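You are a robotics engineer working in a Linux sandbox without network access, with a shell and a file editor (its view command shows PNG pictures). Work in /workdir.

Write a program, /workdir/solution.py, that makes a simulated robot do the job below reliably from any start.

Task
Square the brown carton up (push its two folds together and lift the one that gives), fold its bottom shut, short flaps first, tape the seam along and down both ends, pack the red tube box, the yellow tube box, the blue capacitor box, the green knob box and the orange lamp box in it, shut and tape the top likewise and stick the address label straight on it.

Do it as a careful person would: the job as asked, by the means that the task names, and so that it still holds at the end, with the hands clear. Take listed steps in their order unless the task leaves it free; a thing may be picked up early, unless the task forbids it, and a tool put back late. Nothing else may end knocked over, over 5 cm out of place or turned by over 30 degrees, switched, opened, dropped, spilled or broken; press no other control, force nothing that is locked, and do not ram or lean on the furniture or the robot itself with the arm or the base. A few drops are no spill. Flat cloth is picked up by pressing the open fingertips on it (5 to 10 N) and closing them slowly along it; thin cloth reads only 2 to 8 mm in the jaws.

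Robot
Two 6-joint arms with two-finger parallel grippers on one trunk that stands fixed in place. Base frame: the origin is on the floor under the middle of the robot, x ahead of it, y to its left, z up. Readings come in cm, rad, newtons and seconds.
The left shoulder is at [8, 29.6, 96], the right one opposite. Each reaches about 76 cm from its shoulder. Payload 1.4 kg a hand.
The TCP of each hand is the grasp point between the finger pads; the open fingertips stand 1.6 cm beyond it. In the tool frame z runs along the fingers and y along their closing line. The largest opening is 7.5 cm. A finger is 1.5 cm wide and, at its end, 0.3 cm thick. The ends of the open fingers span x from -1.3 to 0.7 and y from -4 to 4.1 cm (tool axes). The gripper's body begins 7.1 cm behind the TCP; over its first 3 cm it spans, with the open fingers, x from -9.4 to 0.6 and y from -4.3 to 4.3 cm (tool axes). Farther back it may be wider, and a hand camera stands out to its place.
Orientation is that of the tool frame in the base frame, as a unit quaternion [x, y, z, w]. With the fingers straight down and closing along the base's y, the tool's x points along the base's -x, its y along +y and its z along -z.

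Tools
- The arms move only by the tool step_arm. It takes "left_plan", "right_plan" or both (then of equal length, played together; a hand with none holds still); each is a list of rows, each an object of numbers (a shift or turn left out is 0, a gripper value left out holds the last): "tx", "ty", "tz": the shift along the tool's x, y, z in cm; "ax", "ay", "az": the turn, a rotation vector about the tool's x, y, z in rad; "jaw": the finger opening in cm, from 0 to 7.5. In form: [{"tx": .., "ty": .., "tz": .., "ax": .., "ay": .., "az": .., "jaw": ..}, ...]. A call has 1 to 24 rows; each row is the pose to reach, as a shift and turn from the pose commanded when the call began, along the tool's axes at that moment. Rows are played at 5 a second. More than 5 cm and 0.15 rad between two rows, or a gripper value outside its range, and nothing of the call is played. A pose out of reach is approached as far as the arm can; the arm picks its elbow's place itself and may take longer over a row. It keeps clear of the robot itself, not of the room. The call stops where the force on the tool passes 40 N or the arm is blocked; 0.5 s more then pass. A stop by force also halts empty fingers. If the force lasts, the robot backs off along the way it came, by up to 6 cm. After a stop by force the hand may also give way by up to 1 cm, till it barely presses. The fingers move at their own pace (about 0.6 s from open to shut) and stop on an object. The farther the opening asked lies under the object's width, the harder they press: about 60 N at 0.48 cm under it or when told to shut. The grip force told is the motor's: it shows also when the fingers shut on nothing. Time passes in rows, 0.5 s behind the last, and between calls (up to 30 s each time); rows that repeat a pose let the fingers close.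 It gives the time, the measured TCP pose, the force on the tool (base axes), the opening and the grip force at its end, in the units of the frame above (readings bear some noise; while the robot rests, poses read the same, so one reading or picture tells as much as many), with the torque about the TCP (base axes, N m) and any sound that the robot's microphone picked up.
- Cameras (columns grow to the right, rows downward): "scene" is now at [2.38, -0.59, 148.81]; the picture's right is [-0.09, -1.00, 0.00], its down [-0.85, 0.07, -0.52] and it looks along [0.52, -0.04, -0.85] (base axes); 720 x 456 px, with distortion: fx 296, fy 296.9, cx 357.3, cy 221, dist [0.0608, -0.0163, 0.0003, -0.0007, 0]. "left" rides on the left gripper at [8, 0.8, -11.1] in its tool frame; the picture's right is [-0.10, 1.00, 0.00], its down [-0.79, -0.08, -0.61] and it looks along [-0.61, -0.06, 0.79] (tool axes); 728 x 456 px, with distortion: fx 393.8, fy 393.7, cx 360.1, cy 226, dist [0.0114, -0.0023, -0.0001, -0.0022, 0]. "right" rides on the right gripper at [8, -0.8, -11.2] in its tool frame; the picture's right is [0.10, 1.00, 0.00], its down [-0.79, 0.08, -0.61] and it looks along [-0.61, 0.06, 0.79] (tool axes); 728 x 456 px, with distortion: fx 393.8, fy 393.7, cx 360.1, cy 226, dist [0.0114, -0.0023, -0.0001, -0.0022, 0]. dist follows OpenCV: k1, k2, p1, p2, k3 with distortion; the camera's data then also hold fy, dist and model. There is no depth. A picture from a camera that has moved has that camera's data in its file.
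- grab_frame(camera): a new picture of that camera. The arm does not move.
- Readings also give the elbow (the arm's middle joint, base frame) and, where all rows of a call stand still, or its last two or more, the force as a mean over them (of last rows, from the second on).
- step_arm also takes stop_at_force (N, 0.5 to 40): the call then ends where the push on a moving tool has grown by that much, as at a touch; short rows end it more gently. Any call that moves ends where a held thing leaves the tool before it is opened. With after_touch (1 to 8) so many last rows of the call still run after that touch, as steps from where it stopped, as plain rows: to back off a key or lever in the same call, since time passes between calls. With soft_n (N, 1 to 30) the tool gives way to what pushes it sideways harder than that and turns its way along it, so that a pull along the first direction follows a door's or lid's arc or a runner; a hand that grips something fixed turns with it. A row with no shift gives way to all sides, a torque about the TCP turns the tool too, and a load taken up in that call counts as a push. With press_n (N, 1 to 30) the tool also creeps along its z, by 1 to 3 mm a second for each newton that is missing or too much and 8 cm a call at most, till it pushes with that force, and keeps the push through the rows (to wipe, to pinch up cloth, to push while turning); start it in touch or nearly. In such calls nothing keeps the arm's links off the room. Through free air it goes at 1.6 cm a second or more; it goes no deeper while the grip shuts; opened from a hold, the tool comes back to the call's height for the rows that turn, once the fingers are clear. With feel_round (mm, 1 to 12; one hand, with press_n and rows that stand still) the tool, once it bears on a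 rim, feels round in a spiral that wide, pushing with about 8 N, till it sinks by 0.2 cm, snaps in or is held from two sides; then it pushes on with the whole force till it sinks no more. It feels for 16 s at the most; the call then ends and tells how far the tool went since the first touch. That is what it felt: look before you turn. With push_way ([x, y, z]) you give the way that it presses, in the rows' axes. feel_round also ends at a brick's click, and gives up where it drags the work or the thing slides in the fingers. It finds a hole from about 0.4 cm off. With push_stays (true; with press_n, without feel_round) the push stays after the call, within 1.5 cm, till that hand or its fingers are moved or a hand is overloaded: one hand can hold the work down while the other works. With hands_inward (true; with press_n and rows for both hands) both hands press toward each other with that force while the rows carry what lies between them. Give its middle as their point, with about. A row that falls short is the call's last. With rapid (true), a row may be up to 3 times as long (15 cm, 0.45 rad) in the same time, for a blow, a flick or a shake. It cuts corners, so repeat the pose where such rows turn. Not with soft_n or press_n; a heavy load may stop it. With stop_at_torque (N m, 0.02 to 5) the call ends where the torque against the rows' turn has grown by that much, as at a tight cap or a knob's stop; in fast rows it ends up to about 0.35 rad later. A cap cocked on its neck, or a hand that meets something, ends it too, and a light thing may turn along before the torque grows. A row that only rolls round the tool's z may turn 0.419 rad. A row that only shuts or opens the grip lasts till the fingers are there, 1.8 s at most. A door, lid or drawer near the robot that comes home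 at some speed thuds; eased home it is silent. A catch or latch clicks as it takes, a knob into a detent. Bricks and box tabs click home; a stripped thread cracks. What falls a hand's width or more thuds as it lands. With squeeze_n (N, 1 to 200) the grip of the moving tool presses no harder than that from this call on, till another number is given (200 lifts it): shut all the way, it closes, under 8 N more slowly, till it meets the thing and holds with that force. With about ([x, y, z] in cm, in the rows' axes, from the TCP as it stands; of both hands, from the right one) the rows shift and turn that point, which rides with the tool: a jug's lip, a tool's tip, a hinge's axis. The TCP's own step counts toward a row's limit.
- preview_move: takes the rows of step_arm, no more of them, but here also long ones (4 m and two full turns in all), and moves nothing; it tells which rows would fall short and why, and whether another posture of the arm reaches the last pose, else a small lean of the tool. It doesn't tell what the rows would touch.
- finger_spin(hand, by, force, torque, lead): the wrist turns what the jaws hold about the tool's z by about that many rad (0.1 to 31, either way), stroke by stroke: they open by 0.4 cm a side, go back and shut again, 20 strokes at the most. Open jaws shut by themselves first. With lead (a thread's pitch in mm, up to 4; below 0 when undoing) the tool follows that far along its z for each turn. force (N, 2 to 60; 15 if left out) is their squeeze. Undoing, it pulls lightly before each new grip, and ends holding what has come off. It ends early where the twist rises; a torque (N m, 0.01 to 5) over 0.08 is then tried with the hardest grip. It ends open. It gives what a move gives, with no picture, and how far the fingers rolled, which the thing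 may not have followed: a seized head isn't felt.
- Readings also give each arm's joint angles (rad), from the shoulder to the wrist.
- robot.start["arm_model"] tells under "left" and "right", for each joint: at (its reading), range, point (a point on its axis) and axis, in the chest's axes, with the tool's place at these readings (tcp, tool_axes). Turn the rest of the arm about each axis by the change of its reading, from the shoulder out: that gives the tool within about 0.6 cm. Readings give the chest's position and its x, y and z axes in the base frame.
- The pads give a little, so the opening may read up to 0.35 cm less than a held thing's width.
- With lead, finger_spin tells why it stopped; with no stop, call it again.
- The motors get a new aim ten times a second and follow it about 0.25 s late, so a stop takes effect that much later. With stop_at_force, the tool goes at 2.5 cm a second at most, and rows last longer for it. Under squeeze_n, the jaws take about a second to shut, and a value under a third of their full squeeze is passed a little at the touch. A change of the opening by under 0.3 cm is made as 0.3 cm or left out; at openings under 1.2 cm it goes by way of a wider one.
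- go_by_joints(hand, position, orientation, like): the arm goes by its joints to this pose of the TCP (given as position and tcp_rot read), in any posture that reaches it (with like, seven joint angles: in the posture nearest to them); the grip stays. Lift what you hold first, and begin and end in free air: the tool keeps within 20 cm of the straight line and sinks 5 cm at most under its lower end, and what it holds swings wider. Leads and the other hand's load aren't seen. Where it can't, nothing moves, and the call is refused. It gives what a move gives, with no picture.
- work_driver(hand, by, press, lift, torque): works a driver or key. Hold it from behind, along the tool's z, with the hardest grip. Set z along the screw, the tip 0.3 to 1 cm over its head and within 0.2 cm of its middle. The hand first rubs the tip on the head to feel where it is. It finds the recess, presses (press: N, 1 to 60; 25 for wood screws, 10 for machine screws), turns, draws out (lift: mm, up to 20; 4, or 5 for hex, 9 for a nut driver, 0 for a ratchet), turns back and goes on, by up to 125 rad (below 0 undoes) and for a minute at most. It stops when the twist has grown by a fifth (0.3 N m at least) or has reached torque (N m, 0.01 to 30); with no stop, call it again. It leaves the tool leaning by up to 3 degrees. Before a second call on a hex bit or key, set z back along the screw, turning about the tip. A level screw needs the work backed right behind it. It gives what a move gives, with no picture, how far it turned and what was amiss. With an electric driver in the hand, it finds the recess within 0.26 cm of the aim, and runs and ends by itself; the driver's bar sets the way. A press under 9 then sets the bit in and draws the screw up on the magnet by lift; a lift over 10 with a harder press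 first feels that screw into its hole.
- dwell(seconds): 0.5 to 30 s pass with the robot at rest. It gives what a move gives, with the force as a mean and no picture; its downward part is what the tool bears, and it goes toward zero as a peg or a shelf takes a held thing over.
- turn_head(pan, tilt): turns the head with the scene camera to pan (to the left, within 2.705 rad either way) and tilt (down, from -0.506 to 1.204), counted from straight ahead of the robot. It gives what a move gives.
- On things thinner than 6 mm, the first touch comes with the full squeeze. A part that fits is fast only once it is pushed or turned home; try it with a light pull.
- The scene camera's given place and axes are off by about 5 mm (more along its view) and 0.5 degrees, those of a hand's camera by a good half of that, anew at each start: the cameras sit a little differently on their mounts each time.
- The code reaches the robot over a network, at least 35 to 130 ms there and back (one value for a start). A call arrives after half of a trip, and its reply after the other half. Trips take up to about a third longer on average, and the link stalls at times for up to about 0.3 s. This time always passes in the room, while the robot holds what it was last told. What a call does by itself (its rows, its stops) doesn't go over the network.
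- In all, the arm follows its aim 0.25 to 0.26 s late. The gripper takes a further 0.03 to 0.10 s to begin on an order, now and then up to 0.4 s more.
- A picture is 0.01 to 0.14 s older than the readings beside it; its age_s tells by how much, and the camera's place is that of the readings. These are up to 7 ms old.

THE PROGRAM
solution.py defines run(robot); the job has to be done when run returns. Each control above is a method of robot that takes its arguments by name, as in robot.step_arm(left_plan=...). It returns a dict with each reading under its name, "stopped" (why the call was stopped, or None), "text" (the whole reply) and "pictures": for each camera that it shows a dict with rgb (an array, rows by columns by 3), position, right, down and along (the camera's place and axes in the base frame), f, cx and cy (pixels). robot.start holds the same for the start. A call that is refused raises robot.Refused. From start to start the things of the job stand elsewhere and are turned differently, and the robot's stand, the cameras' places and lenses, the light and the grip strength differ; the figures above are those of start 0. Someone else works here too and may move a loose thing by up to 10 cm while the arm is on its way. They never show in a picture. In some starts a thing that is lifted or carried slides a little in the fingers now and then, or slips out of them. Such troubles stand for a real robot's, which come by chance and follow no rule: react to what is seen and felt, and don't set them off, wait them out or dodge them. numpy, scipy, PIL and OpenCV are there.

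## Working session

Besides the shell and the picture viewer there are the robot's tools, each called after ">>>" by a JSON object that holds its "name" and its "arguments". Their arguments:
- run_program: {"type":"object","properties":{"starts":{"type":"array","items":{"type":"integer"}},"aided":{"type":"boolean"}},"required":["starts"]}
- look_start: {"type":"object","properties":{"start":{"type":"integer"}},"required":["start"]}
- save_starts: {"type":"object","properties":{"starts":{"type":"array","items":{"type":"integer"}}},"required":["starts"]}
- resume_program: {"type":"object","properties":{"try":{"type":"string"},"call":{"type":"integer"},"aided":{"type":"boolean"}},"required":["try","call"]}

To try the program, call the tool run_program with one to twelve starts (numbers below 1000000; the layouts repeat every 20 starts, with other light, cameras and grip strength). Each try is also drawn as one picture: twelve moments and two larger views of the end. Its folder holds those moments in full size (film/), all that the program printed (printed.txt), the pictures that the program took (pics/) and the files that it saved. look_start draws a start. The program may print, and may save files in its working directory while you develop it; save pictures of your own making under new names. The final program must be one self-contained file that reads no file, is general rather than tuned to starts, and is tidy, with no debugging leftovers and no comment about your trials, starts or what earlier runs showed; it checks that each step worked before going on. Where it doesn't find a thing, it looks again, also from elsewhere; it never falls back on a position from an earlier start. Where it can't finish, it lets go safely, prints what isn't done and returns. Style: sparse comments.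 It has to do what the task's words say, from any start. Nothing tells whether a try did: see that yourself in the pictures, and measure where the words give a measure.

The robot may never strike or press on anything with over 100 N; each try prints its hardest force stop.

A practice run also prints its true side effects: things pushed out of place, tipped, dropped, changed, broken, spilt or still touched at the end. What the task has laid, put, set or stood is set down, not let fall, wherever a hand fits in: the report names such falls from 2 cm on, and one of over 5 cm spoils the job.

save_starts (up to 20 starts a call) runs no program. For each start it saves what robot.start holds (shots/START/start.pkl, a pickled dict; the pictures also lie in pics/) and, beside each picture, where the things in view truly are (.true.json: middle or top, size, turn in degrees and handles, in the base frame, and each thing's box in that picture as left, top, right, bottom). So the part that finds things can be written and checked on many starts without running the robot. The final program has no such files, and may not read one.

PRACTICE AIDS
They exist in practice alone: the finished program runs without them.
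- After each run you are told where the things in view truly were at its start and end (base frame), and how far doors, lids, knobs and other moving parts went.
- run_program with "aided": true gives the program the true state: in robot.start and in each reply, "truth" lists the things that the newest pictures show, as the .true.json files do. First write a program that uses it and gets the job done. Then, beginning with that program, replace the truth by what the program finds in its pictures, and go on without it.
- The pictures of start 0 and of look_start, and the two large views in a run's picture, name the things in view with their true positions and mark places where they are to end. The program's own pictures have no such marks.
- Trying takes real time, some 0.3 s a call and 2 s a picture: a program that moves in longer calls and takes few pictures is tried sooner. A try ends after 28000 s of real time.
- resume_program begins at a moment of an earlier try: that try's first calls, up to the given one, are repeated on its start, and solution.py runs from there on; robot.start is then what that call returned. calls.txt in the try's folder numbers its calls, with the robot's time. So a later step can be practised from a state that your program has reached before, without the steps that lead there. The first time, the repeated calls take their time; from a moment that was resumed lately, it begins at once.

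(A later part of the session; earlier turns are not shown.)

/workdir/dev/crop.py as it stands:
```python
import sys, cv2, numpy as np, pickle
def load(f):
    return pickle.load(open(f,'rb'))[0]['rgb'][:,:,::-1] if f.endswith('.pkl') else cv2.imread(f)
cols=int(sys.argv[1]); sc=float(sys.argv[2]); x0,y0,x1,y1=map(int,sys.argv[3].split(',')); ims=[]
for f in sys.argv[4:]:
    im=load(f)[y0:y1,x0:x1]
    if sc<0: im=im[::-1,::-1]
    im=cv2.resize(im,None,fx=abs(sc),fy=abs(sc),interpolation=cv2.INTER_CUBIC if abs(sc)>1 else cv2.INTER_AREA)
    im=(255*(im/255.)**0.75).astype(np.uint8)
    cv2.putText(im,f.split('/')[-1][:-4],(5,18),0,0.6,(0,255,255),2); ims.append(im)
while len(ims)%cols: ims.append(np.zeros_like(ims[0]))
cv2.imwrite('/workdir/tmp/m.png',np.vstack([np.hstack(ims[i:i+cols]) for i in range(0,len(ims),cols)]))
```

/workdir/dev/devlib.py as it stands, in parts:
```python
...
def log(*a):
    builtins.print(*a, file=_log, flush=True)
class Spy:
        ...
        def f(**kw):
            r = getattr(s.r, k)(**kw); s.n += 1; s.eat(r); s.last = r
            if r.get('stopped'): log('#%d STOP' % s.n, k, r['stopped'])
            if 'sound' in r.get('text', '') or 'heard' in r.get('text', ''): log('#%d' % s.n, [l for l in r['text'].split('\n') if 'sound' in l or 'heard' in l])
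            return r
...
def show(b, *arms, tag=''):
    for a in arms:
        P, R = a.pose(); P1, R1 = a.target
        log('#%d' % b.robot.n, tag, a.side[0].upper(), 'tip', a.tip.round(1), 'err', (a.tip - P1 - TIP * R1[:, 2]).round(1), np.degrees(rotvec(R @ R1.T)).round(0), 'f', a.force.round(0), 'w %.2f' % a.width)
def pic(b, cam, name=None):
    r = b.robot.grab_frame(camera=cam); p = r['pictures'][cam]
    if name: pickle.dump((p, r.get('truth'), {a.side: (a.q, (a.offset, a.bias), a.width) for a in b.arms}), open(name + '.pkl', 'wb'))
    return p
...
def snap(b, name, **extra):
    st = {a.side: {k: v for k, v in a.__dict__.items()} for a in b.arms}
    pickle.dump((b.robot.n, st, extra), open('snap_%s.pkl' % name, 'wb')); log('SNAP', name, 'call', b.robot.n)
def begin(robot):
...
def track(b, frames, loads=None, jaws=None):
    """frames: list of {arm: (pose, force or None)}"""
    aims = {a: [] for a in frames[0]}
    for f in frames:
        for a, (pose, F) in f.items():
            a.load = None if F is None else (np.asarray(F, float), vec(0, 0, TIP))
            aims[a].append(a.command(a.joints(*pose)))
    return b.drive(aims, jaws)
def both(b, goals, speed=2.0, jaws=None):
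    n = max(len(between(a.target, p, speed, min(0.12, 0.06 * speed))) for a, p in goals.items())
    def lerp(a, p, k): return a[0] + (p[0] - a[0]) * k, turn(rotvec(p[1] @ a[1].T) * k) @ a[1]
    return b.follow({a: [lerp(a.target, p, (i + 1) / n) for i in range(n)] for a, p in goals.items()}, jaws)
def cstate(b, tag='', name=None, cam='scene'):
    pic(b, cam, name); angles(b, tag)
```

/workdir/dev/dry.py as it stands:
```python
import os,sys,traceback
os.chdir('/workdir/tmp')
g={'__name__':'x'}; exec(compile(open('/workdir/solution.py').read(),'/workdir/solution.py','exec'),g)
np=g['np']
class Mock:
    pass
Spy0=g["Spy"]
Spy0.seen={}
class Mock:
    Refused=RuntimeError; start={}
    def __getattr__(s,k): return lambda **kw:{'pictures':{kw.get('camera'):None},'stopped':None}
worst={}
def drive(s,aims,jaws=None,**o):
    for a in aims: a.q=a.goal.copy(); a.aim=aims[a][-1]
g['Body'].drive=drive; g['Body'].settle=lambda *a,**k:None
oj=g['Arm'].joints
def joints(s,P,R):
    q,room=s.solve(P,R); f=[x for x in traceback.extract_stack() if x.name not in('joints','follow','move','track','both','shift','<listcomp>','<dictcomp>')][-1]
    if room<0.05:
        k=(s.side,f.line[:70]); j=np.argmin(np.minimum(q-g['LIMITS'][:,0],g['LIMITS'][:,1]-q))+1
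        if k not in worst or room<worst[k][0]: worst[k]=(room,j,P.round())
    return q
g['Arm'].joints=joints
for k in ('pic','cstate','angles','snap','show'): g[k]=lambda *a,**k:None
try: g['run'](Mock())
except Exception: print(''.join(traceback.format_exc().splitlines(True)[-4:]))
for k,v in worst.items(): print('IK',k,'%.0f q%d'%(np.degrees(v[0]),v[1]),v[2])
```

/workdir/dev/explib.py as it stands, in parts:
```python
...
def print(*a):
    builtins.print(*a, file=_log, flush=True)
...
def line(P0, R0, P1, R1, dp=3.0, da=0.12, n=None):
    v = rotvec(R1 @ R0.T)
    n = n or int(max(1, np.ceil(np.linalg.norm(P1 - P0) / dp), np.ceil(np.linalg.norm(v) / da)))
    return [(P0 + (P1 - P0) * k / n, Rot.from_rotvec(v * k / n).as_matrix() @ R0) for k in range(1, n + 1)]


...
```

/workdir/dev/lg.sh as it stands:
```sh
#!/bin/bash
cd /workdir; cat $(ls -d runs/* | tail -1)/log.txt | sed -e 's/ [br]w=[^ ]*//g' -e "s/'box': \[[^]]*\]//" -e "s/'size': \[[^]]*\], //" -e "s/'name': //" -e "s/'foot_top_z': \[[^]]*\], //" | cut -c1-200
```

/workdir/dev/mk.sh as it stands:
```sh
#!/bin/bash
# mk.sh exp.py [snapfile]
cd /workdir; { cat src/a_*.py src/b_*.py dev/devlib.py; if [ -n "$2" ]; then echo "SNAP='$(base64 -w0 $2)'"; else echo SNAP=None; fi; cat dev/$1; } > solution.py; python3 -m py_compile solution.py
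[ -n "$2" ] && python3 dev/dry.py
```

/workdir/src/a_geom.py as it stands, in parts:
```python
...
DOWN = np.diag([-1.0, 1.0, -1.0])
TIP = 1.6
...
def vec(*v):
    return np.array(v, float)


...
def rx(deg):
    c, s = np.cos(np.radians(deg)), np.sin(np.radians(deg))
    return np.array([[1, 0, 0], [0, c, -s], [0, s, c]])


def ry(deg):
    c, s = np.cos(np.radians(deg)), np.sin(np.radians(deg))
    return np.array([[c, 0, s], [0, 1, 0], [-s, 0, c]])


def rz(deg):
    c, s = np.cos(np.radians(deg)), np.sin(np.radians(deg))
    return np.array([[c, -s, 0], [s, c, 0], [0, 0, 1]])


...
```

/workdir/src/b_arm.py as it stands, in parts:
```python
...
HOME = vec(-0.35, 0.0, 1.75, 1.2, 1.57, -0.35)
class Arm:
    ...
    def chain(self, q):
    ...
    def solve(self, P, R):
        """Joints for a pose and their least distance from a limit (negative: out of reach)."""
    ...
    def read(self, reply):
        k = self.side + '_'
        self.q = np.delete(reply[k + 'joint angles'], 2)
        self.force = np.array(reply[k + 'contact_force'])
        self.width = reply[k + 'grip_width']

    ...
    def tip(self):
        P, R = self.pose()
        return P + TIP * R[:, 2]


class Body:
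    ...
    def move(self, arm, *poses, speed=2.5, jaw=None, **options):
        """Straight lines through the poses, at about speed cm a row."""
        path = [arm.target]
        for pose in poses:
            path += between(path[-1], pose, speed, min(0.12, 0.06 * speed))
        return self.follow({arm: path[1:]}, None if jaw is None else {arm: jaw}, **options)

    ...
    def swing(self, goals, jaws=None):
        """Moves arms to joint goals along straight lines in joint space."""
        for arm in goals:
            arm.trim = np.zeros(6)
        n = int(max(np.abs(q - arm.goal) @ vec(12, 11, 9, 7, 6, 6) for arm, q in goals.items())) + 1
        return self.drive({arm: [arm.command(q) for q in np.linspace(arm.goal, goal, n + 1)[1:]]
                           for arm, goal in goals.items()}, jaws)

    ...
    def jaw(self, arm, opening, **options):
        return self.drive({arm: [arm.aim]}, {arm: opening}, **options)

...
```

View /workdir/start0/pics/000_scene.png

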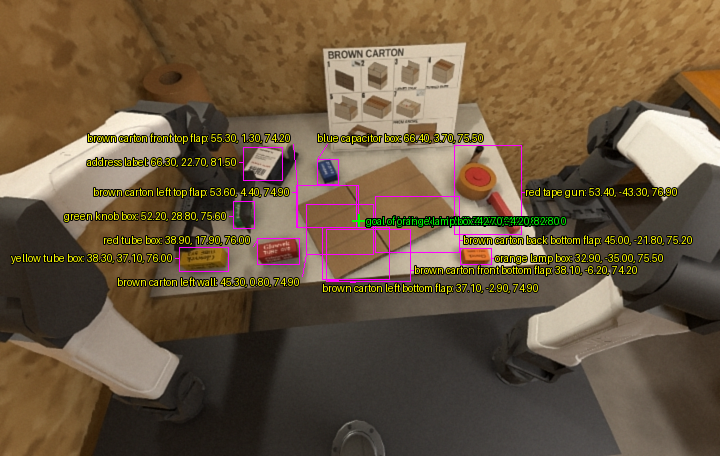

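```bash
cd /workdir; cat > dev/col.py <<'EOF'
exec(open('/workdir/dev/env.py').read())
def hand_pts(w=0.0):
    """points (tool frame), radius, label"""
    pts=[];lab=[]
    for s in (-1,1):
        for z in np.linspace(1.6,-5.5,11):
            k=(1.6-z)/7.1
            for x in np.linspace(-0.7-7.8*k,0.3+0.2*k,2+int(8*k)):
                for y in (0,0.3+2.1*k):
                    pts.append((x,s*(w/2+y),z,0)); lab.append('tip' if z>0 else 'finger')
    for x in np.linspace(-9.4,0.6,9):
        for y in np.linspace(-4.3,4.3,8):
            for z in (-7.1,-9.5): pts.append((x,y,z,0)); lab.append('rail')
    for z in np.linspace(-11,-17,4): pts.append((-4.4,0,z,3.2)); lab.append('body')
    for x,z in ((9,-12.3),(5,-13.5),(1.5,-13.5)): pts.append((x,0,z,2.8 if x>8 else 1.5)); lab.append('cam')
    return np.array(pts,float),np.array(lab)
HP={w:hand_pts(w) for w in (0,2.2,4,5.5,7.5)}
def arm_pts(a,q,w=0):
    P,Q,J,_=a.chain(q); h,lab=HP[w]
    pts=np.c_[P+h[:,:3]@Q.T,h[:,3]]
    ex=[np.r_[p,r] for i,j,r,n in ((2,3,4.0,7),(3,4,3.3,3)) for p in np.linspace(J[i],J[j],n)]
    return np.vstack([pts,ex]),np.r_[lab,['arm']*len(ex)]
def box(c,Rm,half,name): return (np.asarray(c,float),Rm,np.asarray(half,float),name)
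def carton(O,W,ang,legs=0):
    """O: centre at long-hinge height. ang: near, far, left, right (deg inward)"""
    B=[]; H=10.1+legs
    for s in (-1,1):
        B.append(box(O+W@[s*8.5,0,-H/2],W,[.18,12.2,H/2],'wall')); B.append(box(O+W@[0,s*12,-H/2-.2],W,[8.6,.18,H/2-.2],'wall'))
    for (d,h,dz,n),t in zip((((-1,0),8.6,0,'near'),((1,0),8.6,0,'far'),((0,1),12,-.35,'left'),((0,-1),12,-.35,'right')),ang):
        o=vec(*d,0); e=np.cross(Z,o); u=np.cos(np.radians(t))*Z-np.sin(np.radians(t))*o
        B.append(box(O+W@(o*h+dz*Z+u*4.25),W@np.column_stack([u,e,np.cross(u,e)]),[4.25,12 if d[0] else 8.1,.18],n))
    return B
FIXED=[box((50,0,70),np.eye(3),(40,60,4),'table'),box((0,0,80),np.eye(3),(16,45,8),'platform'),box((2,0,120),np.eye(3),(6,7,35),'mast')]
def dist(pts,B):
    c,Rm,h,_=B; d=np.abs((pts[:,:3]-c)@Rm)-h
    return np.linalg.norm(np.maximum(d,0),axis=1)+np.minimum(d.max(1),0)-pts[:,3]
def clear(pts,lab,boxes,skip=()):
    best=(99,'')
    for B in boxes:
        d=dist(pts,B)
        for l,n in skip:
            if n==B[3] or n=='*': d=np.where(lab==l,99,d)
        i=d.argmin()
        if d[i]<best[0]: best=(d[i],lab[i]+'/'+B[3])
    return best
def apart(A,Bp):
    a,la=A; b,lb=Bp; a,la,b,lb=a[::2],la[::2],b[::2],lb[::2]
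    d=np.linalg.norm(a[:,None,:3]-b[None,:,:3],axis=2)-a[:,None,3]-b[None,:,3]; i,j=np.unravel_index(d.argmin(),d.shape)
    return d[i,j],la[i]+'/'+lb[j]
def draw(sets,boxes,c=(42,0,92),name='/workdir/tmp/m.png',k=6,size=420):
    ims=[]
    for u,v in ((-Y,-X),(-Y,-Z),(X,-Z)):
        im=np.full((size,size,3),255,np.uint8); f=lambda p:tuple(np.int32(np.round([(p-c)@u*k+size/2,(p-c)@v*k+size/2])))
        for cc,Rm,h,n in boxes:
            C=[cc+Rm@(h*[i,j,l]) for i in(-1,1) for j in(-1,1) for l in(-1,1)]
            for i in range(8):
                for m in (1,2,4):
                    if not i&m: cv2.line(im,f(C[i]),f(C[i|m]),(30,90,150),1,cv2.LINE_AA)
        for (pts,lab),col in zip(sets,[(200,0,0),(0,0,200),(0,140,0),(150,0,150)]*3):
            for p in pts: cv2.circle(im,f(p[:3]),max(1,int(p[3]*k)),col,1,cv2.LINE_AA)
        ims.append(im)
    im=np.hstack(ims)
    if name: cv2.imwrite(name,im)
    return im
EOF
cat > tmp/s1.py <<'EOF'
exec(open('/workdir/dev/col.py').read())
import itertools
poses=[(vec(cx,-3,z),rz(16)) for cx in (40,45) for z in (92.65,84.3)]
def lp(k,th,r,y,up=0):
    s,c=np.sin(np.radians(th)),np.cos(np.radians(th)); return vec(-k*8.6,y,0)+r*vec(k*s,0,c)+(0.5+up)*vec(-k*c,0,s)
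def ev(a,k,Q,y,others=None):
    m=99;cl=(99,'')
    for O,W in poses:
        for th,up in ((0,2.5),(0,0),(30,0),(60,0),(90,0)):
            q,room=a.solve(*tip(O+W@lp(k,th,6.5,y,up),W@Q)); m=min(m,np.degrees(room))
            if m<0: return m,cl
    for O,W in poses[:2]:
        for th,up in ((0,2.5),(30,0),(60,0),(90,0)):
            q,room=a.solve(*tip(O+W@lp(k,th,6.5,y,up),W@Q)); n='near' if k>0 else 'far'
            cl=min(cl,clear(*arm_pts(a,q),carton(O,W,(th,0,100,100) if k>0 else (90,th,90,90))+FIXED,[('tip',n),('finger',n),('tip','left'),('tip','right')]))
    return m,cl
for a,k in ((L,1),(R,-1),(L,-1),(R,1)):
    res=[]
    for az,be,ro in itertools.product(range(0,121,15),range(30,81,10),range(-90,91,30)):
        Q=rz(a.sign*az)@ry(-be)@rz(a.sign*ro)@DOWN
        m,cl=ev(a,k,Q,-2*a.sign); res.append((min(m,8*cl[0]),m,cl,az,be,ro))
    res.sort(key=lambda r:-r[0]); print(a.side,k)
    for r in res[:6]: print('  ik %.0f clear %.1f %s az %d be %d roll %d'%(r[1],*r[2],*r[3:]))
EOF
time python3 tmp/s1.py
```

```text
left 1
  ik 34 clear 3.8 finger/left az 75 be 30 roll 0
  ik 33 clear 3.7 finger/left az 45 be 30 roll 0
  ik 36 clear 3.7 finger/left az 60 be 30 roll 0
  ik 30 clear 3.8 finger/left az 90 be 30 roll 0
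  ik 32 clear 3.7 finger/left az 45 be 30 roll 30
  ik 36 clear 3.6 finger/left az 60 be 30 roll 30
right -1
  ik 14 clear 1.6 tip/near az 0 be 40 roll 0
  ik 17 clear 1.5 tip/near az 15 be 40 roll 0
  ik 13 clear 1.5 tip/near az 0 be 30 roll -90
  ik 12 clear 1.4 tip/near az 15 be 30 roll -90
  ik 25 clear 1.4 finger/right az 45 be 50 roll -30
  ik 30 clear 1.4 tip/near az 45 be 40 roll 60
left -1
  ik 20 clear 1.8 finger/left az 90 be 50 roll 0
  ik 24 clear 1.7 tip/near az 75 be 40 roll 30
  ik 19 clear 1.7 finger/left az 75 be 40 roll -90
  ik 21 clear 1.7 tip/near az 60 be 40 roll -30
  ik 28 clear 1.7 tip/near az 45 be 40 roll -30
  ik 28 clear 1.7 finger/left az 60 be 40 roll -60
right 1
  ik 34 clear 4.1 finger/right az 0 be 30 roll 30
  ik 38 clear 4.0 finger/right az 15 be 30 roll 30
  ik 34 clear 3.9 finger/right az 0 be 30 roll 60
  ik 34 clear 3.9 finger/right az 0 be 30 roll 0
  ik 43 clear 3.9 finger/right az 0 be 40 roll 30
  ik 39 clear 3.8 finger/right az 30 be 30 roll 30
real	0m6.704s
user	0m6.755s
sys	0m0.056s
```

```bash
cd /workdir; cat > tmp/s1.py <<'EOF'
exec(open('/workdir/dev/col.py').read())
import itertools
poses=[(vec(cx,-3,z),rz(16)) for cx in (40,45) for z in (92.65,84.3)]
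def lp(k,th,r,y,up=0):
    s,c=np.sin(np.radians(th)),np.cos(np.radians(th)); return vec(-k*8.6,y,0)+r*vec(k*s,0,c)+(0.5+up)*vec(-k*c,0,s)
QH=ry(-5)@rx(42)@rz(-90)@DOWN
print('holder',[np.degrees(R.solve(*tip(O+W@[3.5,6,z],W@QH))[1]).round() for O,W in poses for z in (-2.5,4,9)])
def ev(a,k,Q,y):
    m=99;cl=(99,'');fi=99;ap=(99,'')
    for O,W in poses:
        for th,up in ((0,2.5),(0,0),(30,0),(60,0),(90,0)):
            q,room=a.solve(*tip(O+W@lp(k,th,6.5,y,up),W@Q)); m=min(m,np.degrees(room))
            if m<8: return m,cl,fi,ap
    for O,W in poses[:2]:
        for th in (10,30,60,90):
            q,room=a.solve(*tip(O+W@lp(k,th,6.5,y),W@Q)); n='near' if k>0 else 'far'
            B=carton(O,W,(th,0,100,100) if k>0 else (90,th,90,90)); A=arm_pts(a,q)
            cl=min(cl,clear(*A,B+FIXED,[('tip','*'),('finger','*')]))
            fi=min(fi,dist(A[0][A[1]=='finger'],B[4 if k>0 else 5]).min()+ (0.5 if th==10 else 0))
            if k>0 and th<=60: ap=min(ap,apart(A,arm_pts(R,R.solve(*tip(O+W@[3.5,6,-2.5 if th<60 else 4],W@QH))[0])))
            if k<0: ap=min(ap,apart(A,arm_pts(L,L.solve(*tip(O+W@lp(1,90,6.5,3),W@QN))[0])))
    return m,cl,fi,ap
QN=rz(-60)@ry(-40)@DOWN
for a,k in ((L,1),(R,-1)):
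    res=[]
    for az,be,ro in itertools.product(range(0,136,15),range(20,81,10),range(-90,91,30)):
        Q=rz(a.sign*az)@ry(-be)@rz(a.sign*ro)@DOWN
        m,cl,fi,ap=ev(a,k,Q,-3*a.sign); res.append((min(m,6*cl[0],6*ap[0],40*(fi+0.4)),m,cl,fi,ap,az,be,ro))
    res.sort(key=lambda r:-r[0]); print(a.side,k)
    for r in res[:12]: print('  ik %.0f clear %.1f %s finger %.1f apart %.1f %s az %d be %d roll %d'%(r[1],*r[2],r[3],*r[4],*r[5:]))
EOF
time python3 tmp/s1.py
```

```text
holder [np.float64(16.0), np.float64(16.0), np.float64(16.0), np.float64(16.0), np.float64(16.0), np.float64(16.0), np.float64(19.0), np.float64(19.0), np.float64(8.0), np.float64(19.0), np.float64(19.0), np.float64(19.0)]
left 1
  ik 30 clear 4.8 cam/far finger 1.1 apart 4.6 rail/rail az 60 be 30 roll 90
  ik 49 clear 4.4 rail/near finger 1.0 apart 5.1 rail/cam az 60 be 40 roll 60
  ik 34 clear 5.2 arm/mast finger 1.0 apart 4.4 rail/rail az 45 be 30 roll 60
  ik 36 clear 4.3 arm/mast finger 1.2 apart 4.6 rail/rail az 45 be 30 roll 90
  ik 30 clear 4.2 rail/near finger 1.2 apart 5.2 tip/rail az 60 be 40 roll 90
  ik 47 clear 4.2 arm/mast finger 1.3 apart 5.3 finger/rail az 45 be 40 roll 60
  ik 44 clear 4.4 rail/near finger 0.7 apart 4.1 rail/cam az 75 be 40 roll 60
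  ik 39 clear 5.8 rail/near finger 0.8 apart 3.9 rail/cam az 60 be 30 roll 60
  ik 41 clear 3.9 rail/near finger 1.0 apart 4.2 rail/cam az 60 be 50 roll 30
  ik 51 clear 4.7 cam/near finger 0.5 apart 3.9 rail/cam az 75 be 40 roll 30
  ik 39 clear 3.9 rail/near finger 0.5 apart 4.2 rail/cam az 75 be 50 roll 30
  ik 52 clear 5.3 rail/near finger 0.9 apart 3.8 rail/cam az 60 be 40 roll 30
right -1
  ik 40 clear 3.3 cam/near finger 0.2 apart 3.4 rail/rail az 30 be 50 roll -30
  ik 26 clear 2.4 rail/far finger -0.0 apart 4.2 cam/rail az 45 be 50 roll -60
  ik 42 clear 3.7 cam/near finger 0.1 apart 2.2 cam/rail az 15 be 50 roll -30
  ik 33 clear 2.4 rail/near finger -0.1 apart 2.3 rail/finger az 15 be 60 roll -30
  ik 25 clear 2.0 cam/near finger -0.1 apart 4.6 rail/rail az 45 be 50 roll -30
  ik 10 clear 4.6 cam/near finger -0.0 apart 2.9 rail/rail az 30 be 40 roll -30
  ik 36 clear 2.4 rail/near finger -0.2 apart 3.8 rail/rail az 30 be 60 roll -30
  ik 33 clear 2.1 rail/far finger -0.1 apart 1.5 cam/rail az 45 be 50 roll -90
  ik 40 clear 2.4 rail/near finger -0.2 apart 2.5 rail/rail az 60 be 60 roll 30
  ik 31 clear 2.0 rail/far finger -0.2 apart 3.4 rail/rail az 60 be 60 roll 0
  ik 41 clear 1.4 cam/near finger -0.1 apart 1.5 rail/rail az 30 be 50 roll 0
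  ik 14 clear 2.8 rail/near finger 0.1 apart 1.4 rail/rail az 60 be 50 roll 60
real	0m8.542s
user	0m7.867s
sys	0m0.872s
```

```bash
cd /workdir; python3 - <<'EOF'
s=open('tmp/s1.py').read()
s=s.replace("fi=min(fi,dist(A[0][A[1]=='finger'],B[4 if k>0 else 5]).min()+ (0.5 if th==10 else 0))",
"c,Rm,h,_=B[4 if k>0 else 5]; fi=min(fi,dist(A[0][A[1]!='tip'],(c+Rm[:,2]*3*np.sign(Rm[:,2]@(W@vec(k,0,-1))),Rm,h+[0,0,3],'')).min()+ (0.5 if th==10 else 0))")
s=s.replace("((L,1),(R,-1))","((R,-1),)").replace("range(0,136,15)","range(30,136,15)").replace("range(-90,91,30)","range(-120,121,20)")
open('tmp/s1.py','w').write(s)
EOF
time python3 tmp/s1.py
```

```text
holder [np.float64(16.0), np.float64(16.0), np.float64(16.0), np.float64(16.0), np.float64(16.0), np.float64(16.0), np.float64(19.0), np.float64(19.0), np.float64(8.0), np.float64(19.0), np.float64(19.0), np.float64(19.0)]
right -1
  ik 9 clear 4.1 cam/near finger -0.2 apart 2.9 rail/rail az 30 be 40 roll -20
  ik 11 clear 2.8 rail/far finger -0.2 apart 1.6 cam/rail az 45 be 40 roll -100
  ik 8 clear 99.0  finger 99.0 apart 99.0  az 45 be 30 roll 80
  ik 7 clear 99.0  finger 99.0 apart 99.0  az 45 be 30 roll 20
  ik 7 clear 99.0  finger 99.0 apart 99.0  az 30 be 80 roll 60
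  ik 7 clear 99.0  finger 99.0 apart 99.0  az 45 be 40 roll 20
  ik 7 clear 99.0  finger 99.0 apart 99.0  az 30 be 40 roll 100
  ik 7 clear 99.0  finger 99.0 apart 99.0  az 45 be 80 roll 80
  ik 7 clear 99.0  finger 99.0 apart 99.0  az 60 be 70 roll 80
  ik 7 clear 99.0  finger 99.0 apart 99.0  az 75 be 80 roll -100
  ik 7 clear 99.0  finger 99.0 apart 99.0  az 75 be 60 roll -100
  ik 7 clear 99.0  finger 99.0 apart 99.0  az 75 be 60 roll -40
real	0m3.247s
user	0m3.037s
sys	0m0.411s
```

```bash
cd /workdir; cat > tmp/s1.py <<'EOF'
exec(open('/workdir/dev/col.py').read())
import itertools
def lp(k,th,r,y,up=0):
    s,c=np.sin(np.radians(th)),np.cos(np.radians(th)); return vec(-k*8.6,y,0)+r*vec(k*s,0,c)+(0.5+up)*vec(-k*c,0,s)
QH=ry(-5)@rx(42)@rz(-90)@DOWN
def ev(a,k,Q,y,first):
    m=99;cl=(99,'');fi=99;ap=(99,'')
    for O,W in poses:
        for th,up in ((0,2.5),(0,0),(30,0),(60,0),(90,0)):
            q,room=a.solve(*tip(O+W@lp(k,th,6.5,y,up),W@Q)); m=min(m,np.degrees(room))
            if m<8: return m,cl,fi,ap
    for O,W in poses[:2]:
        for th in (10,30,60,90):
            q,room=a.solve(*tip(O+W@lp(k,th,6.5,y),W@Q)); o=0 if first else 90
            B=carton(O,W,(th,o,100,100) if k>0 else (o,th,100,100)); A=arm_pts(a,q)
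            cl=min(cl,clear(*A,B+FIXED,[('tip','*'),('finger','*')]))
            c,Rm,h,_=B[4 if k>0 else 5]; fi=min(fi,dist(A[0][A[1]!='tip'],(c+Rm[:,2]*3*np.sign(Rm[:,2]@(W@vec(k,0,-1))),Rm,h+[0,0,3],'')).min()+ (0.5 if th==10 else 0))
            if first and th<=60: ap=min(ap,apart(A,arm_pts(R,R.solve(*tip(O+W@[3.5*k,6,-2.5 if th<60 else 4],W@QH))[0])))
    return m,cl,fi,ap
for psi,cy in ((16,-3),(22,0),(10,-6)):
  poses=[(vec(cx,cy,z),rz(psi)) for cx in (40,45) for z in (92.65,84.3)]
  for k in (1,-1): print(psi,cy,'holder',k,np.array([np.degrees(R.solve(*tip(O+W@[3.5*k,6,z],W@QH))[1]).round() for O,W in poses for z in (-2.5,4,9)]))
  for a,k,first in ((L,-1,1),(R,-1,0)):
    res=[]
    for az,be,ro,y in itertools.product(range(15,136,15),range(30,81,10),range(-120,121,30),(3,8)):
        Q=rz(a.sign*az)@ry(-be)@rz(a.sign*ro)@DOWN
        m,cl,fi,ap=ev(a,k,Q,-y*a.sign,first)
        if m>=8: res.append((min(m,6*cl[0],6*ap[0],40*(fi+0.5)),m,cl,fi,ap,az,be,ro,y))
    res.sort(key=lambda r:-r[0]); print(a.side,k)
    for r in res[:4]: print('  ik %.0f clear %.1f %s finger %.1f apart %.1f %s az %d be %d roll %d y %d'%(r[1],*r[2],r[3],*r[4],*r[5:]))
EOF
time python3 tmp/s1.py
```

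```text
16 -3 holder 1 [16. 16. 16. 16. 16. 16. 19. 19.  8. 19. 19. 19.]
16 -3 holder -1 [13. 13. 13. 13. 13. 13. 17. 17. 17. 17. 17. 17.]
left -1
  ik 26 clear 4.7 rail/far finger 0.2 apart 6.8 rail/cam az 75 be 40 roll -30 y 8
  ik 36 clear 4.3 rail/far finger 0.3 apart 6.8 tip/tip az 90 be 60 roll -60 y 8
  ik 44 clear 4.3 cam/near finger 0.2 apart 6.7 tip/tip az 75 be 50 roll -60 y 8
  ik 35 clear 4.3 rail/far finger 0.1 apart 6.7 tip/tip az 90 be 60 roll -90 y 8
right -1
  ik 25 clear 5.7 rail/near finger 0.1 apart 99.0  az 15 be 30 roll 90 y 8
  ik 23 clear 3.7 cam/near finger -0.0 apart 99.0  az 15 be 40 roll 30 y 3
  ik 29 clear 4.9 cam/near finger -0.0 apart 99.0  az 15 be 40 roll 30 y 8
  ik 18 clear 5.7 rail/near finger 0.1 apart 99.0  az 15 be 30 roll 90 y 3
22 0 holder 1 [ 19.  19.  15.  19.  19.  19.  22.  11. -16.  22.  22.  20.]
22 0 holder -1 [17. 17. 17. 17. 17. 17. 21. 21. 17. 21. 21. 21.]
left -1
  ik 29 clear 4.6 rail/far finger 0.4 apart 6.8 tip/tip az 105 be 60 roll 0 y 8
  ik 38 clear 4.4 rail/far finger 0.5 apart 6.8 tip/tip az 90 be 50 roll -60 y 8
  ik 38 clear 4.7 rail/far finger 0.2 apart 6.8 rail/cam az 75 be 40 roll -30 y 8
  ik 37 clear 4.3 rail/far finger 0.3 apart 6.8 tip/tip az 90 be 60 roll -60 y 8
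right -1
  ik 14 clear 4.9 cam/near finger -0.0 apart 99.0  az 15 be 40 roll 30 y 8
  ik 27 clear 4.2 rail/near finger -0.1 apart 99.0  az 15 be 40 roll 90 y 3
  ik 22 clear 4.2 rail/near finger -0.1 apart 99.0  az 15 be 40 roll 90 y 8
  ik 28 clear 4.4 rail/near finger -0.2 apart 99.0  az 15 be 40 roll 60 y 8
10 -6 holder 1 [13. 13. 13. 13. 13. 13. 16. 16. 16. 16. 16. 16.]
10 -6 holder -1 [10. 10. 10. 10. 10. 10. 14. 14. 14. 14. 14. 14.]
left -1
  ik 31 clear 4.3 cam/near finger 0.2 apart 6.7 tip/tip az 75 be 50 roll -60 y 8
  ik 26 clear 4.3 rail/far finger 0.1 apart 6.8 tip/tip az 90 be 70 roll -60 y 8
  ik 23 clear 3.9 cam/near finger 0.1 apart 5.3 rail/cam az 60 be 40 roll -30 y 8
  ik 23 clear 4.3 rail/far finger 0.1 apart 6.7 tip/tip az 90 be 60 roll -90 y 8
right -1
  ik 27 clear 5.7 rail/near finger 0.1 apart 99.0  az 15 be 30 roll 90 y 8
  ik 29 clear 5.7 rail/near finger 0.1 apart 99.0  az 15 be 30 roll 90 y 3
  ik 22 clear 5.8 rail/near finger 0.1 apart 99.0  az 15 be 30 roll 60 y 8
  ik 24 clear 5.8 rail/near finger 0.0 apart 99.0  az 30 be 30 roll 60 y 8
real	0m29.289s
user	0m26.855s
sys	0m2.628s
```

```bash
cd /workdir
cat > dev/e29.py <<'EOF'
def hand(a, az, be, ro): return rz(a.sign * az) @ ry(-be) @ rz(a.sign * ro) @ DOWN
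def run(robot):
    b = begin(robot); L, R = b.arms
    S = {'O': vec(41.3, -0.1, 92.65), 'psi': 8}
    def at(p, Q, F=None):
        W = rz(S['psi']); return tip(S['O'] + W @ p, W @ Q), None if F is None else W @ F
    def relook(tag):
        cstate(b, tag); t = b.robot.seen.get('brown carton inside')
        if t: S['O'], S['psi'] = vec(*t['top'][:2], 92.65), t['yaw'] + 90; log('     ', S)
    def sq(gap, F, z=-4): return {a: at(vec(0, -a.sign * (12.4 + gap), z), hand(a, 80 if a is R else 90, 50, 0) if 0 else ry(-8) @ rx(a.sign * 50) @ rz(a.sign * 90) @ DOWN, a.sign * F * Y) for a in b.arms}
    both(b, {a: p for a, (p, F) in sq(5, 0, 6).items()}, jaws={L: 7.5, R: 7.5})
    both(b, {a: p for a, (p, F) in sq(2, 0).items()})
    track(b, [sq(g, 0) for g in np.linspace(2, 0, 4)] + [sq(0, F) for F in np.linspace(0, 8, 5)])
    O0, fr = S['O'].copy(), []
    for s in np.linspace(0, 1, 12):
        S['O'], S['psi'] = O0 + (vec(42, -3, 92.65) - O0) * s, 8 + 8 * s; fr.append(sq(0, 8))
    track(b, fr); show(b, L, R)
    track(b, [sq(0, F) for F in np.linspace(8, 0, 4)] + [sq(g, 0, -4 + 2 * g) for g in np.linspace(0, 6, 8)]); relook('moved')
    snap(b, 'work', truth=b.robot.truth)
    QH = ry(-5) @ rx(42) @ rz(-90) @ DOWN
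    def long(a, th, r=6.5, up=0, F=0, y=6):
        k = a.sign; s, c = np.sin(np.radians(th)), np.cos(np.radians(th)); n = vec(-k * c, 0, s)
        return at(vec(-k * 8.6, -k * y, 0) + r * vec(k * s, 0, c) + (0.5 + up) * n, hand(a, 90, 50, -50) if a is L else hand(a, 30, 40, 40), -F * n)
    def arc(a, t0, t1, F=5.5): track(b, [{a: long(a, t, F=F * np.clip(t / 45, 0, 1))} for t in np.linspace(t0, t1, int(abs(t1 - t0) / 6) + 1)])
    b.swing({R: R.joints(*at(vec(-3, -2, 12), QH)[0]), L: L.joints(*long(L, 0, 9, 3, y=14)[0])}, {L: 0, R: 0})
    b.move(R, at(vec(-3, 6, 6), QH)[0], speed=2)
    track(b, [{R: at(vec(-3, 6, z), QH, vec(0, 0, -np.interp(z, [-1.5, 3], [7, 0])))} for z in np.linspace(6, -1.5, 10)]); show(b, R); cstate(b, 'held')
    b.move(L, long(L, 0, 6.5, 2.5)[0], speed=2)
    arc(L, -15, 55); show(b, L, R); cstate(b, 'far 55')
    track(b, [{R: at(vec(-3.5, 6 - 0.8 * max(z, 0), z), QH)} for z in np.linspace(-1.5, 11, 10)]); cstate(b, 'holder out')
    arc(L, 55, 90, 8); show(b, L); cstate(b, 'far 90')
    b.swing({R: R.joints(*long(R, 0, 12, 2, y=12)[0])}); b.move(R, long(R, 0, 6.5, 2.5)[0], speed=2)
    arc(R, -15, 90); show(b, L, R); relook('near 90')
    snap(b, 'shut', truth=b.robot.truth)
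    QL = rx(-35) @ rz(-90) @ DOWN
    L.load = (vec(0, 0, -4), vec(0, 0, TIP))
    b.move(L, at(vec(1, 5, 2.5), QL)[0], speed=1); b.jaw(L, 4.5)
    track(b, [{L: at(vec(0, 5, z), QL, vec(0, 0, -np.interp(z, [0.6, 2.5], [14, 4])))} for z in np.linspace(2.5, 0.6, 8)]); show(b, L); cstate(b, 'both')
    track(b, [{R: at(vec(-2.1, -6 - z, z), hand(R, 30, 40, 40))} for z in np.linspace(0.5, 10, 8)]); show(b, L); relook('right off')
    b.swing({R: HOME}); pic(b, 'left'); pic(b, 'scene')
    snap(b, 'held', truth=b.robot.truth)
EOF
dev/mk.sh e29.py runs/031_start10/snap_short.pkl
```

```text
IK ('right', 'track(b, [sq(0, F) for F in np.linspace(8, 0, 4)] + [sq(g, 0, -4 + 2 *') -16 q4 [ 47. -22. 102.]
```

```bash
cd /workdir; sed -i 's/sq(g, 0, -4 + 2 \* g)/sq(g, 0, -4 + 0.3 * g)/; s/hand(a, 80 if a is R else 90, 50, 0) if 0 else ry(-8)/ry(-12)/' dev/e29.py; dev/mk.sh e29.py runs/031_start10/snap_short.pkl
```

```text
IK ('right', 'track(b, [sq(0, F) for F in np.linspace(8, 0, 4)] + [sq(g, 0, -4 + 0.3') -7 q6 [ 47. -22.  91.]
```

>>> {"name": "resume_program", "arguments": {"try": "031_start10", "call": 88, "aided": true}}

```text
start 10: the program crashed; ended at 174 s after 4 calls; force stops 0; side effects: order carton right is still touched; order carton left is still touched; picture: runs/038_start10/film.png
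truly, at the start (base frame, cm): brown carton middle [49.0, -0.7, 74.2], turned -90.0 degrees; red tube box middle [36.5, 17.1, 76.0], turned -71.0 degrees; brown carton inside top [44.5, -0.7, 82.8], turned -90.0 degrees; yellow tube box middle [49.8, 18.7, 76.0], turned -156.0 degrees; blue capacitor box middle [56.7, 34.2, 75.5], turned 75.0 degrees; green knob box middle [59.4, 24.4, 75.6], turned -100.0 degrees; orange lamp box middle [38.5, -36.7, 75.5], turned -170.0 degrees; address label middle [68.5, 20.8, 81.5], turned -90.0 degrees; brown carton back bottom flap middle [39.6, -17.7, 75.2], turned to 0.0 degrees (shut 90.0, open 0.0); brown carton front bottom flap middle [39.6, -0.7, 74.2], turned to 0.0 degrees (shut 90.0, open 0.0); brown carton left bottom flap middle [40.0, 2.8, 74.9], turned to 0.0 degrees (shut 90.0, open 0.0); brown carton back wall middle [49.0, -17.7, 75.2], turned to 178.0 degrees (shut 90.0, open 0.0); brown carton left wall middle [49.0, 2.8, 74.9], turned to 2.0 degrees (shut 90.0, open 0.0); brown carton back top flap middle [58.4, -17.7, 75.2], turned to 0.0 degrees (shut 90.0, open 0.0); brown carton left top flap middle [58.0, 2.8, 74.9], turned to 0.0 degrees (shut 90.0, open 0.0); brown carton front top flap middle [58.4, -0.7, 74.2], turned to 0.0 degrees (shut 90.0, open 0.0)
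truly, at the end (base frame, cm): brown carton middle [32.6, -5.9, 87.6], turned -71.0 degrees; red tube box middle [36.6, 27.8, 76.0], turned -92.0 degrees; brown carton inside top [40.8, -3.1, 92.1], turned -71.0 degrees; yellow tube box middle [56.9, 22.3, 76.0], turned -165.0 degrees; green knob box middle [62.1, 24.1, 75.6], turned -75.0 degrees; orange lamp box middle [38.5, -36.7, 75.5], turned -170.0 degrees; address label middle [68.5, 20.8, 81.5], turned -90.0 degrees; brown carton right wall middle [44.9, -15.0, 87.6], turned to 87.2 degrees (shut 90.0, open 0.0); brown carton left wall middle [37.0, 8.1, 87.6], turned to 87.2 degrees (shut 90.0, open 0.0); brown carton left bottom flap middle [38.1, 4.2, 93.8], turned to 70.0 degrees (shut 90.0, open 0.0); brown carton right bottom flap middle [43.8, -11.1, 93.8], turned to 70.1 degrees (shut 90.0, open 0.0); brown carton right top flap middle [44.9, -15.0, 78.7], turned to -0.0 degrees (shut 90.0, open 0.0); brown carton left top flap middle [37.0, 8.1, 78.7], turned to 0.0 degrees (shut 90.0, open 0.0); brown carton back wall middle [49.3, -1.0, 87.6], turned to 92.8 degrees (shut 90.0, open 0.0); brown carton back bottom flap middle [49.4, -1.0, 97.0], turned to -1.5 degrees (shut 90.0, open 0.0); brown carton front bottom flap middle [32.5, -5.9, 97.0], turned to -1.5 degrees (shut 90.0, open 0.0)
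truly, parts that move: brown carton back bottom flap turns from 90 (shut) to 0 (open) degrees: 0 at the start, -1.5 to 0 on the way, -1.5 at the end; brown carton front bottom flap turns from 90 (shut) to 0 (open) degrees: 0 at the start, -1.5 to 0 on the way, -1.5 at the end; brown carton left bottom flap turns from 90 (shut) to 0 (open) degrees: 0 at the start, 0 to 70.1 on the way, 70 at the end; brown carton back wall turns from 90 (shut) to 0 (open) degrees: 178 at the start, 92.3 to 178 on the way, 92.8 at the end; brown carton left wall turns from 90 (shut) to 0 (open) degrees: 2 at the start, 2 to 87.7 on the way, 87.2 at the end; brown carton back top flap turns from 90 (shut) to 0 (open) degrees: 0 at the start, 0 to 0 on the way, 0 at the end; brown carton left top flap turns from 90 (shut) to 0 (open) degrees: 0 at the start, 0 to 0 on the way, 0 at the end; brown carton front top flap turns from 90 (shut) to 0 (open) degrees: 0 at the start, 0 to 0 on the way, 0 at the end
Traceback (most recent call last):
  File "solution.py", line 359, in run
    track(b, [sq(0, F) for F in np.linspace(8, 0, 4)] + [sq(g, 0, -4 + 0.3 * g) for g in np.linspace(0, 6, 8)]); relook('moved')
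    ~~~~~^^^^^^^^^^^^^^^^^^^^^^^^^^^^^^^^^^^^^^^^^^^^^^^^^^^^^^^^^^^^^^^^^^^^^^^^^^^^^^^^^^^^^^^^^^^^^^^^^^^^^^
  File "solution.py", line 333, in track
    aims[a].append(a.command(a.joints(*pose)))
                             ~~~~~~~~^^^^^^^
  File "solution.py", line 131, in joints
    raise Failed(f'the {self.side} hand cannot reach {np.round(P)}')
<run_path>.Failed: the right hand cannot reach [ 46. -19.  91.]
```

```bash
cd /workdir; dev/lg.sh; d=$(ls -d runs/* | tail -1); ls $d/pics; python3 dev/crop.py 3 1.2 170,60,560,330 $d/pics/*scene.png
```

```text
#92  L tip [38.6  8.9 88.9] err [-0.  -0.1  0.3] [-0. -0. -0.] f [6. 8. 1.] w 7.47
#92  R tip [ 45.5 -15.   88.6] err [ 0.1 -0.1 -0. ] [-1. -0.  0.] f [-6. -5. -1.] w 7.51
119_scene.json
119_scene.png
```

View /workdir/tmp/m.png

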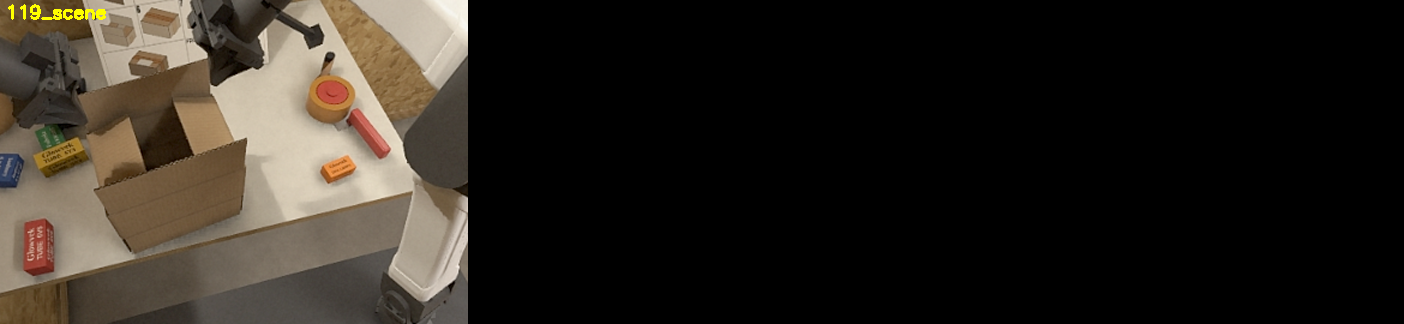

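```bash
cd /workdir; sed -i 's/ry(-12) @ rx(a.sign \* 50) @ rz(a.sign \* 90) @ DOWN/ry(-8) @ rx(a.sign * 50) @ rz(-90) @ DOWN/; s/    both(b, {a: p for a, (p, F) in sq(5, 0, 6).items()}, jaws={L: 7.5, R: 7.5})/    b.shift(R, vec(0, -10, 0)); b.swing({a: a.joints(*p) for a, (p, F) in sq(9, 0, 3).items()}, {L: 7.5, R: 7.5})/; s/sq(g, 0, -4 + 0.3 \* g)/sq(g, 0, -4 + 1.5 * g)/' dev/e29.py; dev/mk.sh e29.py runs/031_start10/snap_short.pkl
```

```text
IK ('right', 'track(b, [sq(0, F) for F in np.linspace(8, 0, 4)] + [sq(g, 0, -4 + 1.5') -6 q4 [ 47. -22.  99.]
```

```bash
cd /workdir; sed -i 's/sq(g, 0, -4 + 1.5 \* g)/sq(g, 0, -4 + 0.6 * g)/' dev/e29.py; dev/mk.sh e29.py runs/031_start10/snap_short.pkl
cat >> dev/dry.py <<'EOF'
EOF
python3 - <<'EOF'
exec(open('/workdir/dev/col.py').read())
W=rz(16);O=vec(42,-3,92.65)
q0=R.solve(*tip(O+W@[0,-18.4,-0.4],W@ry(-8)@rx(50)@rz(-90)@DOWN))[0]
q1=R.solve(*tip(O+W@[-3,-2,12],W@ry(-5)@rx(42)@rz(-90)@DOWN))[0]
for s in np.linspace(0,1,6): print(clear(*arm_pts(R,q0+(q1-q0)*s),carton(O,W,(0,0,70,70),8.5)))
EOF
```

```text
(np.float64(6.0300276414670435), 'tip/wall')
(np.float64(3.7890309455656572), 'tip/right')
(np.float64(4.1481580696368825), 'tip/right')
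(np.float64(5.362713034474377), 'tip/right')
(np.float64(5.191039327993311), 'rail/near')
(np.float64(4.339880644382024), 'finger/near')
```

>>> {"name": "resume_program", "arguments": {"try": "031_start10", "call": 88, "aided": true}}

```text
start 10: the program crashed; ended at 224 s after 29 calls; force stops 0; side effects: order carton front bottom is still touched; order carton back bottom is still touched; picture: runs/039_start10/film.png
truly, at the start (base frame, cm): brown carton middle [49.0, -0.7, 74.2], turned -90.0 degrees; red tube box middle [36.5, 17.1, 76.0], turned -71.0 degrees; brown carton inside top [44.5, -0.7, 82.8], turned -90.0 degrees; yellow tube box middle [49.8, 18.7, 76.0], turned -156.0 degrees; blue capacitor box middle [56.7, 34.2, 75.5], turned 75.0 degrees; green knob box middle [59.4, 24.4, 75.6], turned -100.0 degrees; orange lamp box middle [38.5, -36.7, 75.5], turned -170.0 degrees; address label middle [68.5, 20.8, 81.5], turned -90.0 degrees; brown carton back bottom flap middle [39.6, -17.7, 75.2], turned to 0.0 degrees (shut 90.0, open 0.0); brown carton front bottom flap middle [39.6, -0.7, 74.2], turned to 0.0 degrees (shut 90.0, open 0.0); brown carton left bottom flap middle [40.0, 2.8, 74.9], turned to 0.0 degrees (shut 90.0, open 0.0); brown carton back wall middle [49.0, -17.7, 75.2], turned to 178.0 degrees (shut 90.0, open 0.0); brown carton left wall middle [49.0, 2.8, 74.9], turned to 2.0 degrees (shut 90.0, open 0.0); brown carton back top flap middle [58.4, -17.7, 75.2], turned to 0.0 degrees (shut 90.0, open 0.0); brown carton left top flap middle [58.0, 2.8, 74.9], turned to 0.0 degrees (shut 90.0, open 0.0); brown carton front top flap middle [58.4, -0.7, 74.2], turned to 0.0 degrees (shut 90.0,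 open 0.0)
truly, at the end (base frame, cm): brown carton middle [44.7, -16.8, 87.6], turned 18.0 degrees; red tube box middle [36.6, 27.8, 76.0], turned -92.0 degrees; brown carton inside top [42.1, -8.5, 92.1], turned 18.0 degrees; yellow tube box middle [56.9, 22.3, 76.0], turned -165.0 degrees; orange lamp box middle [38.5, -36.7, 75.5], turned -170.0 degrees; address label middle [68.5, 20.8, 81.5], turned -90.0 degrees; brown carton front bottom flap middle [44.6, -16.2, 97.0], turned to 7.5 degrees (shut 90.0, open 0.0); brown carton back bottom flap middle [39.6, -0.8, 97.0], turned to 7.5 degrees (shut 90.0, open 0.0); brown carton back wall middle [39.5, -0.2, 87.7], turned to 90.1 degrees (shut 90.0, open 0.0); brown carton right bottom flap middle [49.8, -6.0, 93.7], turned to 71.7 degrees (shut 90.0, open 0.0); brown carton left bottom flap middle [34.4, -11.0, 93.7], turned to 70.9 degrees (shut 90.0, open 0.0); brown carton back top flap middle [39.5, -0.4, 78.3], turned to 2.1 degrees (shut 90.0, open 0.0); brown carton right wall middle [53.7, -4.8, 87.6], turned to 89.9 degrees (shut 90.0, open 0.0); brown carton left wall middle [30.5, -12.2, 87.6], turned to 89.9 degrees (shut 90.0, open 0.0); brown carton left top flap middle [30.5, -12.2, 78.7], turned to 0.0 degrees (shut 90.0, open 0.0); brown carton front top flap middle [44.7, -16.6, 78.3], turned to 3.0 degrees (shut 90.0, open 0.0)
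truly, parts that move: brown carton back bottom flap turns from 90 (shut) to 0 (open) degrees: 0 at the start, -1.5 to 7.5 on the way, 7.5 at the end; brown carton front bottom flap turns from 90 (shut) to 0 (open) degrees: 0 at the start, -1.5 to 7.5 on the way, 7.5 at the end; brown carton left bottom flap turns from 90 (shut) to 0 (open) degrees: 0 at the start, 0 to 122.3 on the way, 70.9 at the end; brown carton back wall turns from 90 (shut) to 0 (open) degrees: 178 at the start, 90 to 178 on the way, 90.1 at the end; brown carton left wall turns from 90 (shut) to 0 (open) degrees: 2 at the start, 2 to 90 on the way, 89.9 at the end; brown carton back top flap turns from 90 (shut) to 0 (open) degrees: 0 at the start, -1 to 17.5 on the way, 2.1 at the end; brown carton left top flap turns from 90 (shut) to 0 (open) degrees: 0 at the start, 0 to 0 on the way, 0 at the end; brown carton front top flap turns from 90 (shut) to 0 (open) degrees: 0 at the start, 0 to 3 on the way, 3 at the end
Traceback (most recent call last):
  File "solution.py", line 380, in run
    track(b, [{R: at(vec(-2.1, -6 - z, z), hand(R, 30, 40, 40))} for z in np.linspace(0.5, 10, 8)]); show(b, L); relook('right off')
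    ~~~~~^^^^^^^^^^^^^^^^^^^^^^^^^^^^^^^^^^^^^^^^^^^^^^^^^^^^^^^^^^^^^^^^^^^^^^^^^^^^^^^^^^^^^^^^^^
  File "solution.py", line 333, in track
    aims[a].append(a.command(a.joints(*pose)))
                             ~~~~~~~~^^^^^^^
  File "solution.py", line 131, in joints
    raise Failed(f'the {self.side} hand cannot reach {np.round(P)}')
<run_path>.Failed: the right hand cannot reach [50. -6. 94.]
```

```bash
cd /workdir; dev/lg.sh; d=$(ls -d runs/* | tail -1); python3 dev/crop.py 3 1.2 170,60,560,330 $(ls $d/pics/*scene.png | tail -9)
```

```text
#94  L tip [38.6  9.  88.8] err [0.  0.1 0.1] [-0.  0. -0.] f [6. 9. 0.] w 7.47
#94  R tip [ 45.6 -14.9  88.8] err [ 0.2 -0.   0.2] [-0. -1.  0.] f [-6. -5.  1.] w 7.51
   moved CARTON ([32.9, -5.7, 87.6], -71.0, 90) bbf=-1.5 fbf=-1.5 lbf=70.0 ltf=0.0 lw=87.2 rbf=70.1
      {'O': array([41.1 , -2.9 , 92.65]), 'psi': 19.0}
SNAP work call 96
#100  R tip [36.3  1.  89.1] err [-0.  -0.8 -2.1] [-5.  0. -1.] f [ 1. -0.  6.] w 0.00
   held CARTON ([33.0, -5.7, 87.6], -71.0, 90) bbf=-1.5 fbf=-1.5 ftf=0.7 lbf=117.2 ltf=0.0 lw=87.7 rbf=122.2
#103  L tip [41.6  4.8 95. ] err [-0.9  0.8 -1.8] [3. 4. 1.] f [11.  2.  2.] w 0.00
#103  R tip [35.4  0.4 88.2] err [-0.9 -1.4 -3. ] [-7.  3. -1.] f [-2. -1.  6.] w 0.00
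   far 55 CARTON ([30.2, -9.6, 87.6], -54.0, 90) bbf=3.4 btf=-0.3 fbf=-1.4 lbf=122.3 ltf=0.0 lw=87.3 rbf=125.7
   holder out CARTON ([30.3, -10.6, 87.6], -50.0, 90) bbf=1.6 btf=-0.2 fbf=-1.4 lbf=70.1 lw=87.8 rbf=85.0
#107  L tip [39.2  5.3 88.8] err [-1.9  1.9 -4.4] [7. 7. 2.] f [2. 1. 4.] w 0.00
   far 90 CARTON ([29.6, -11.6, 87.6], -47.0, 90) bbf=1.0 btf=-1.0 fbf=-1.3 lbf=70.0 ltf=0.0 lw=87.8 rbf=79.7
#112  L tip [40.8  7.3 87.8] err [-0.4  3.9 -5.4] [11.  5.  6.] f [2. 4. 2.] w 0.00
#112  R tip [ 46.4  -9.7 100.3] err [ 5.3 -0.4  7.1] [  3. -16.  -4.] f [-5. -5. 20.] w 0.00
   near 90 CARTON ([42.1, -10.8, 87.6], -11.0, 91) bbf=1.5 btf=17.5 fbf=7.4 lbf=70.4 ltf=0.0 lw=90.0 rbf=71.9
      {'O': array([43.8 , -2.2 , 92.65]), 'psi': 79.0}
SNAP shut call 113
#116  L tip [35.3  6.1 91.6] err [-3.6  7.4 -1.6] [14. 10.  5.] f [-10.  20.   1.] w 4.37
   both CARTON ([44.7, -16.8, 87.6], 18.0, 90) bbf=7.5 btf=2.1 fbf=7.5 ftf=3.0 lbf=70.9 ltf=0.0 lw=89.9 rbf=71.7
```

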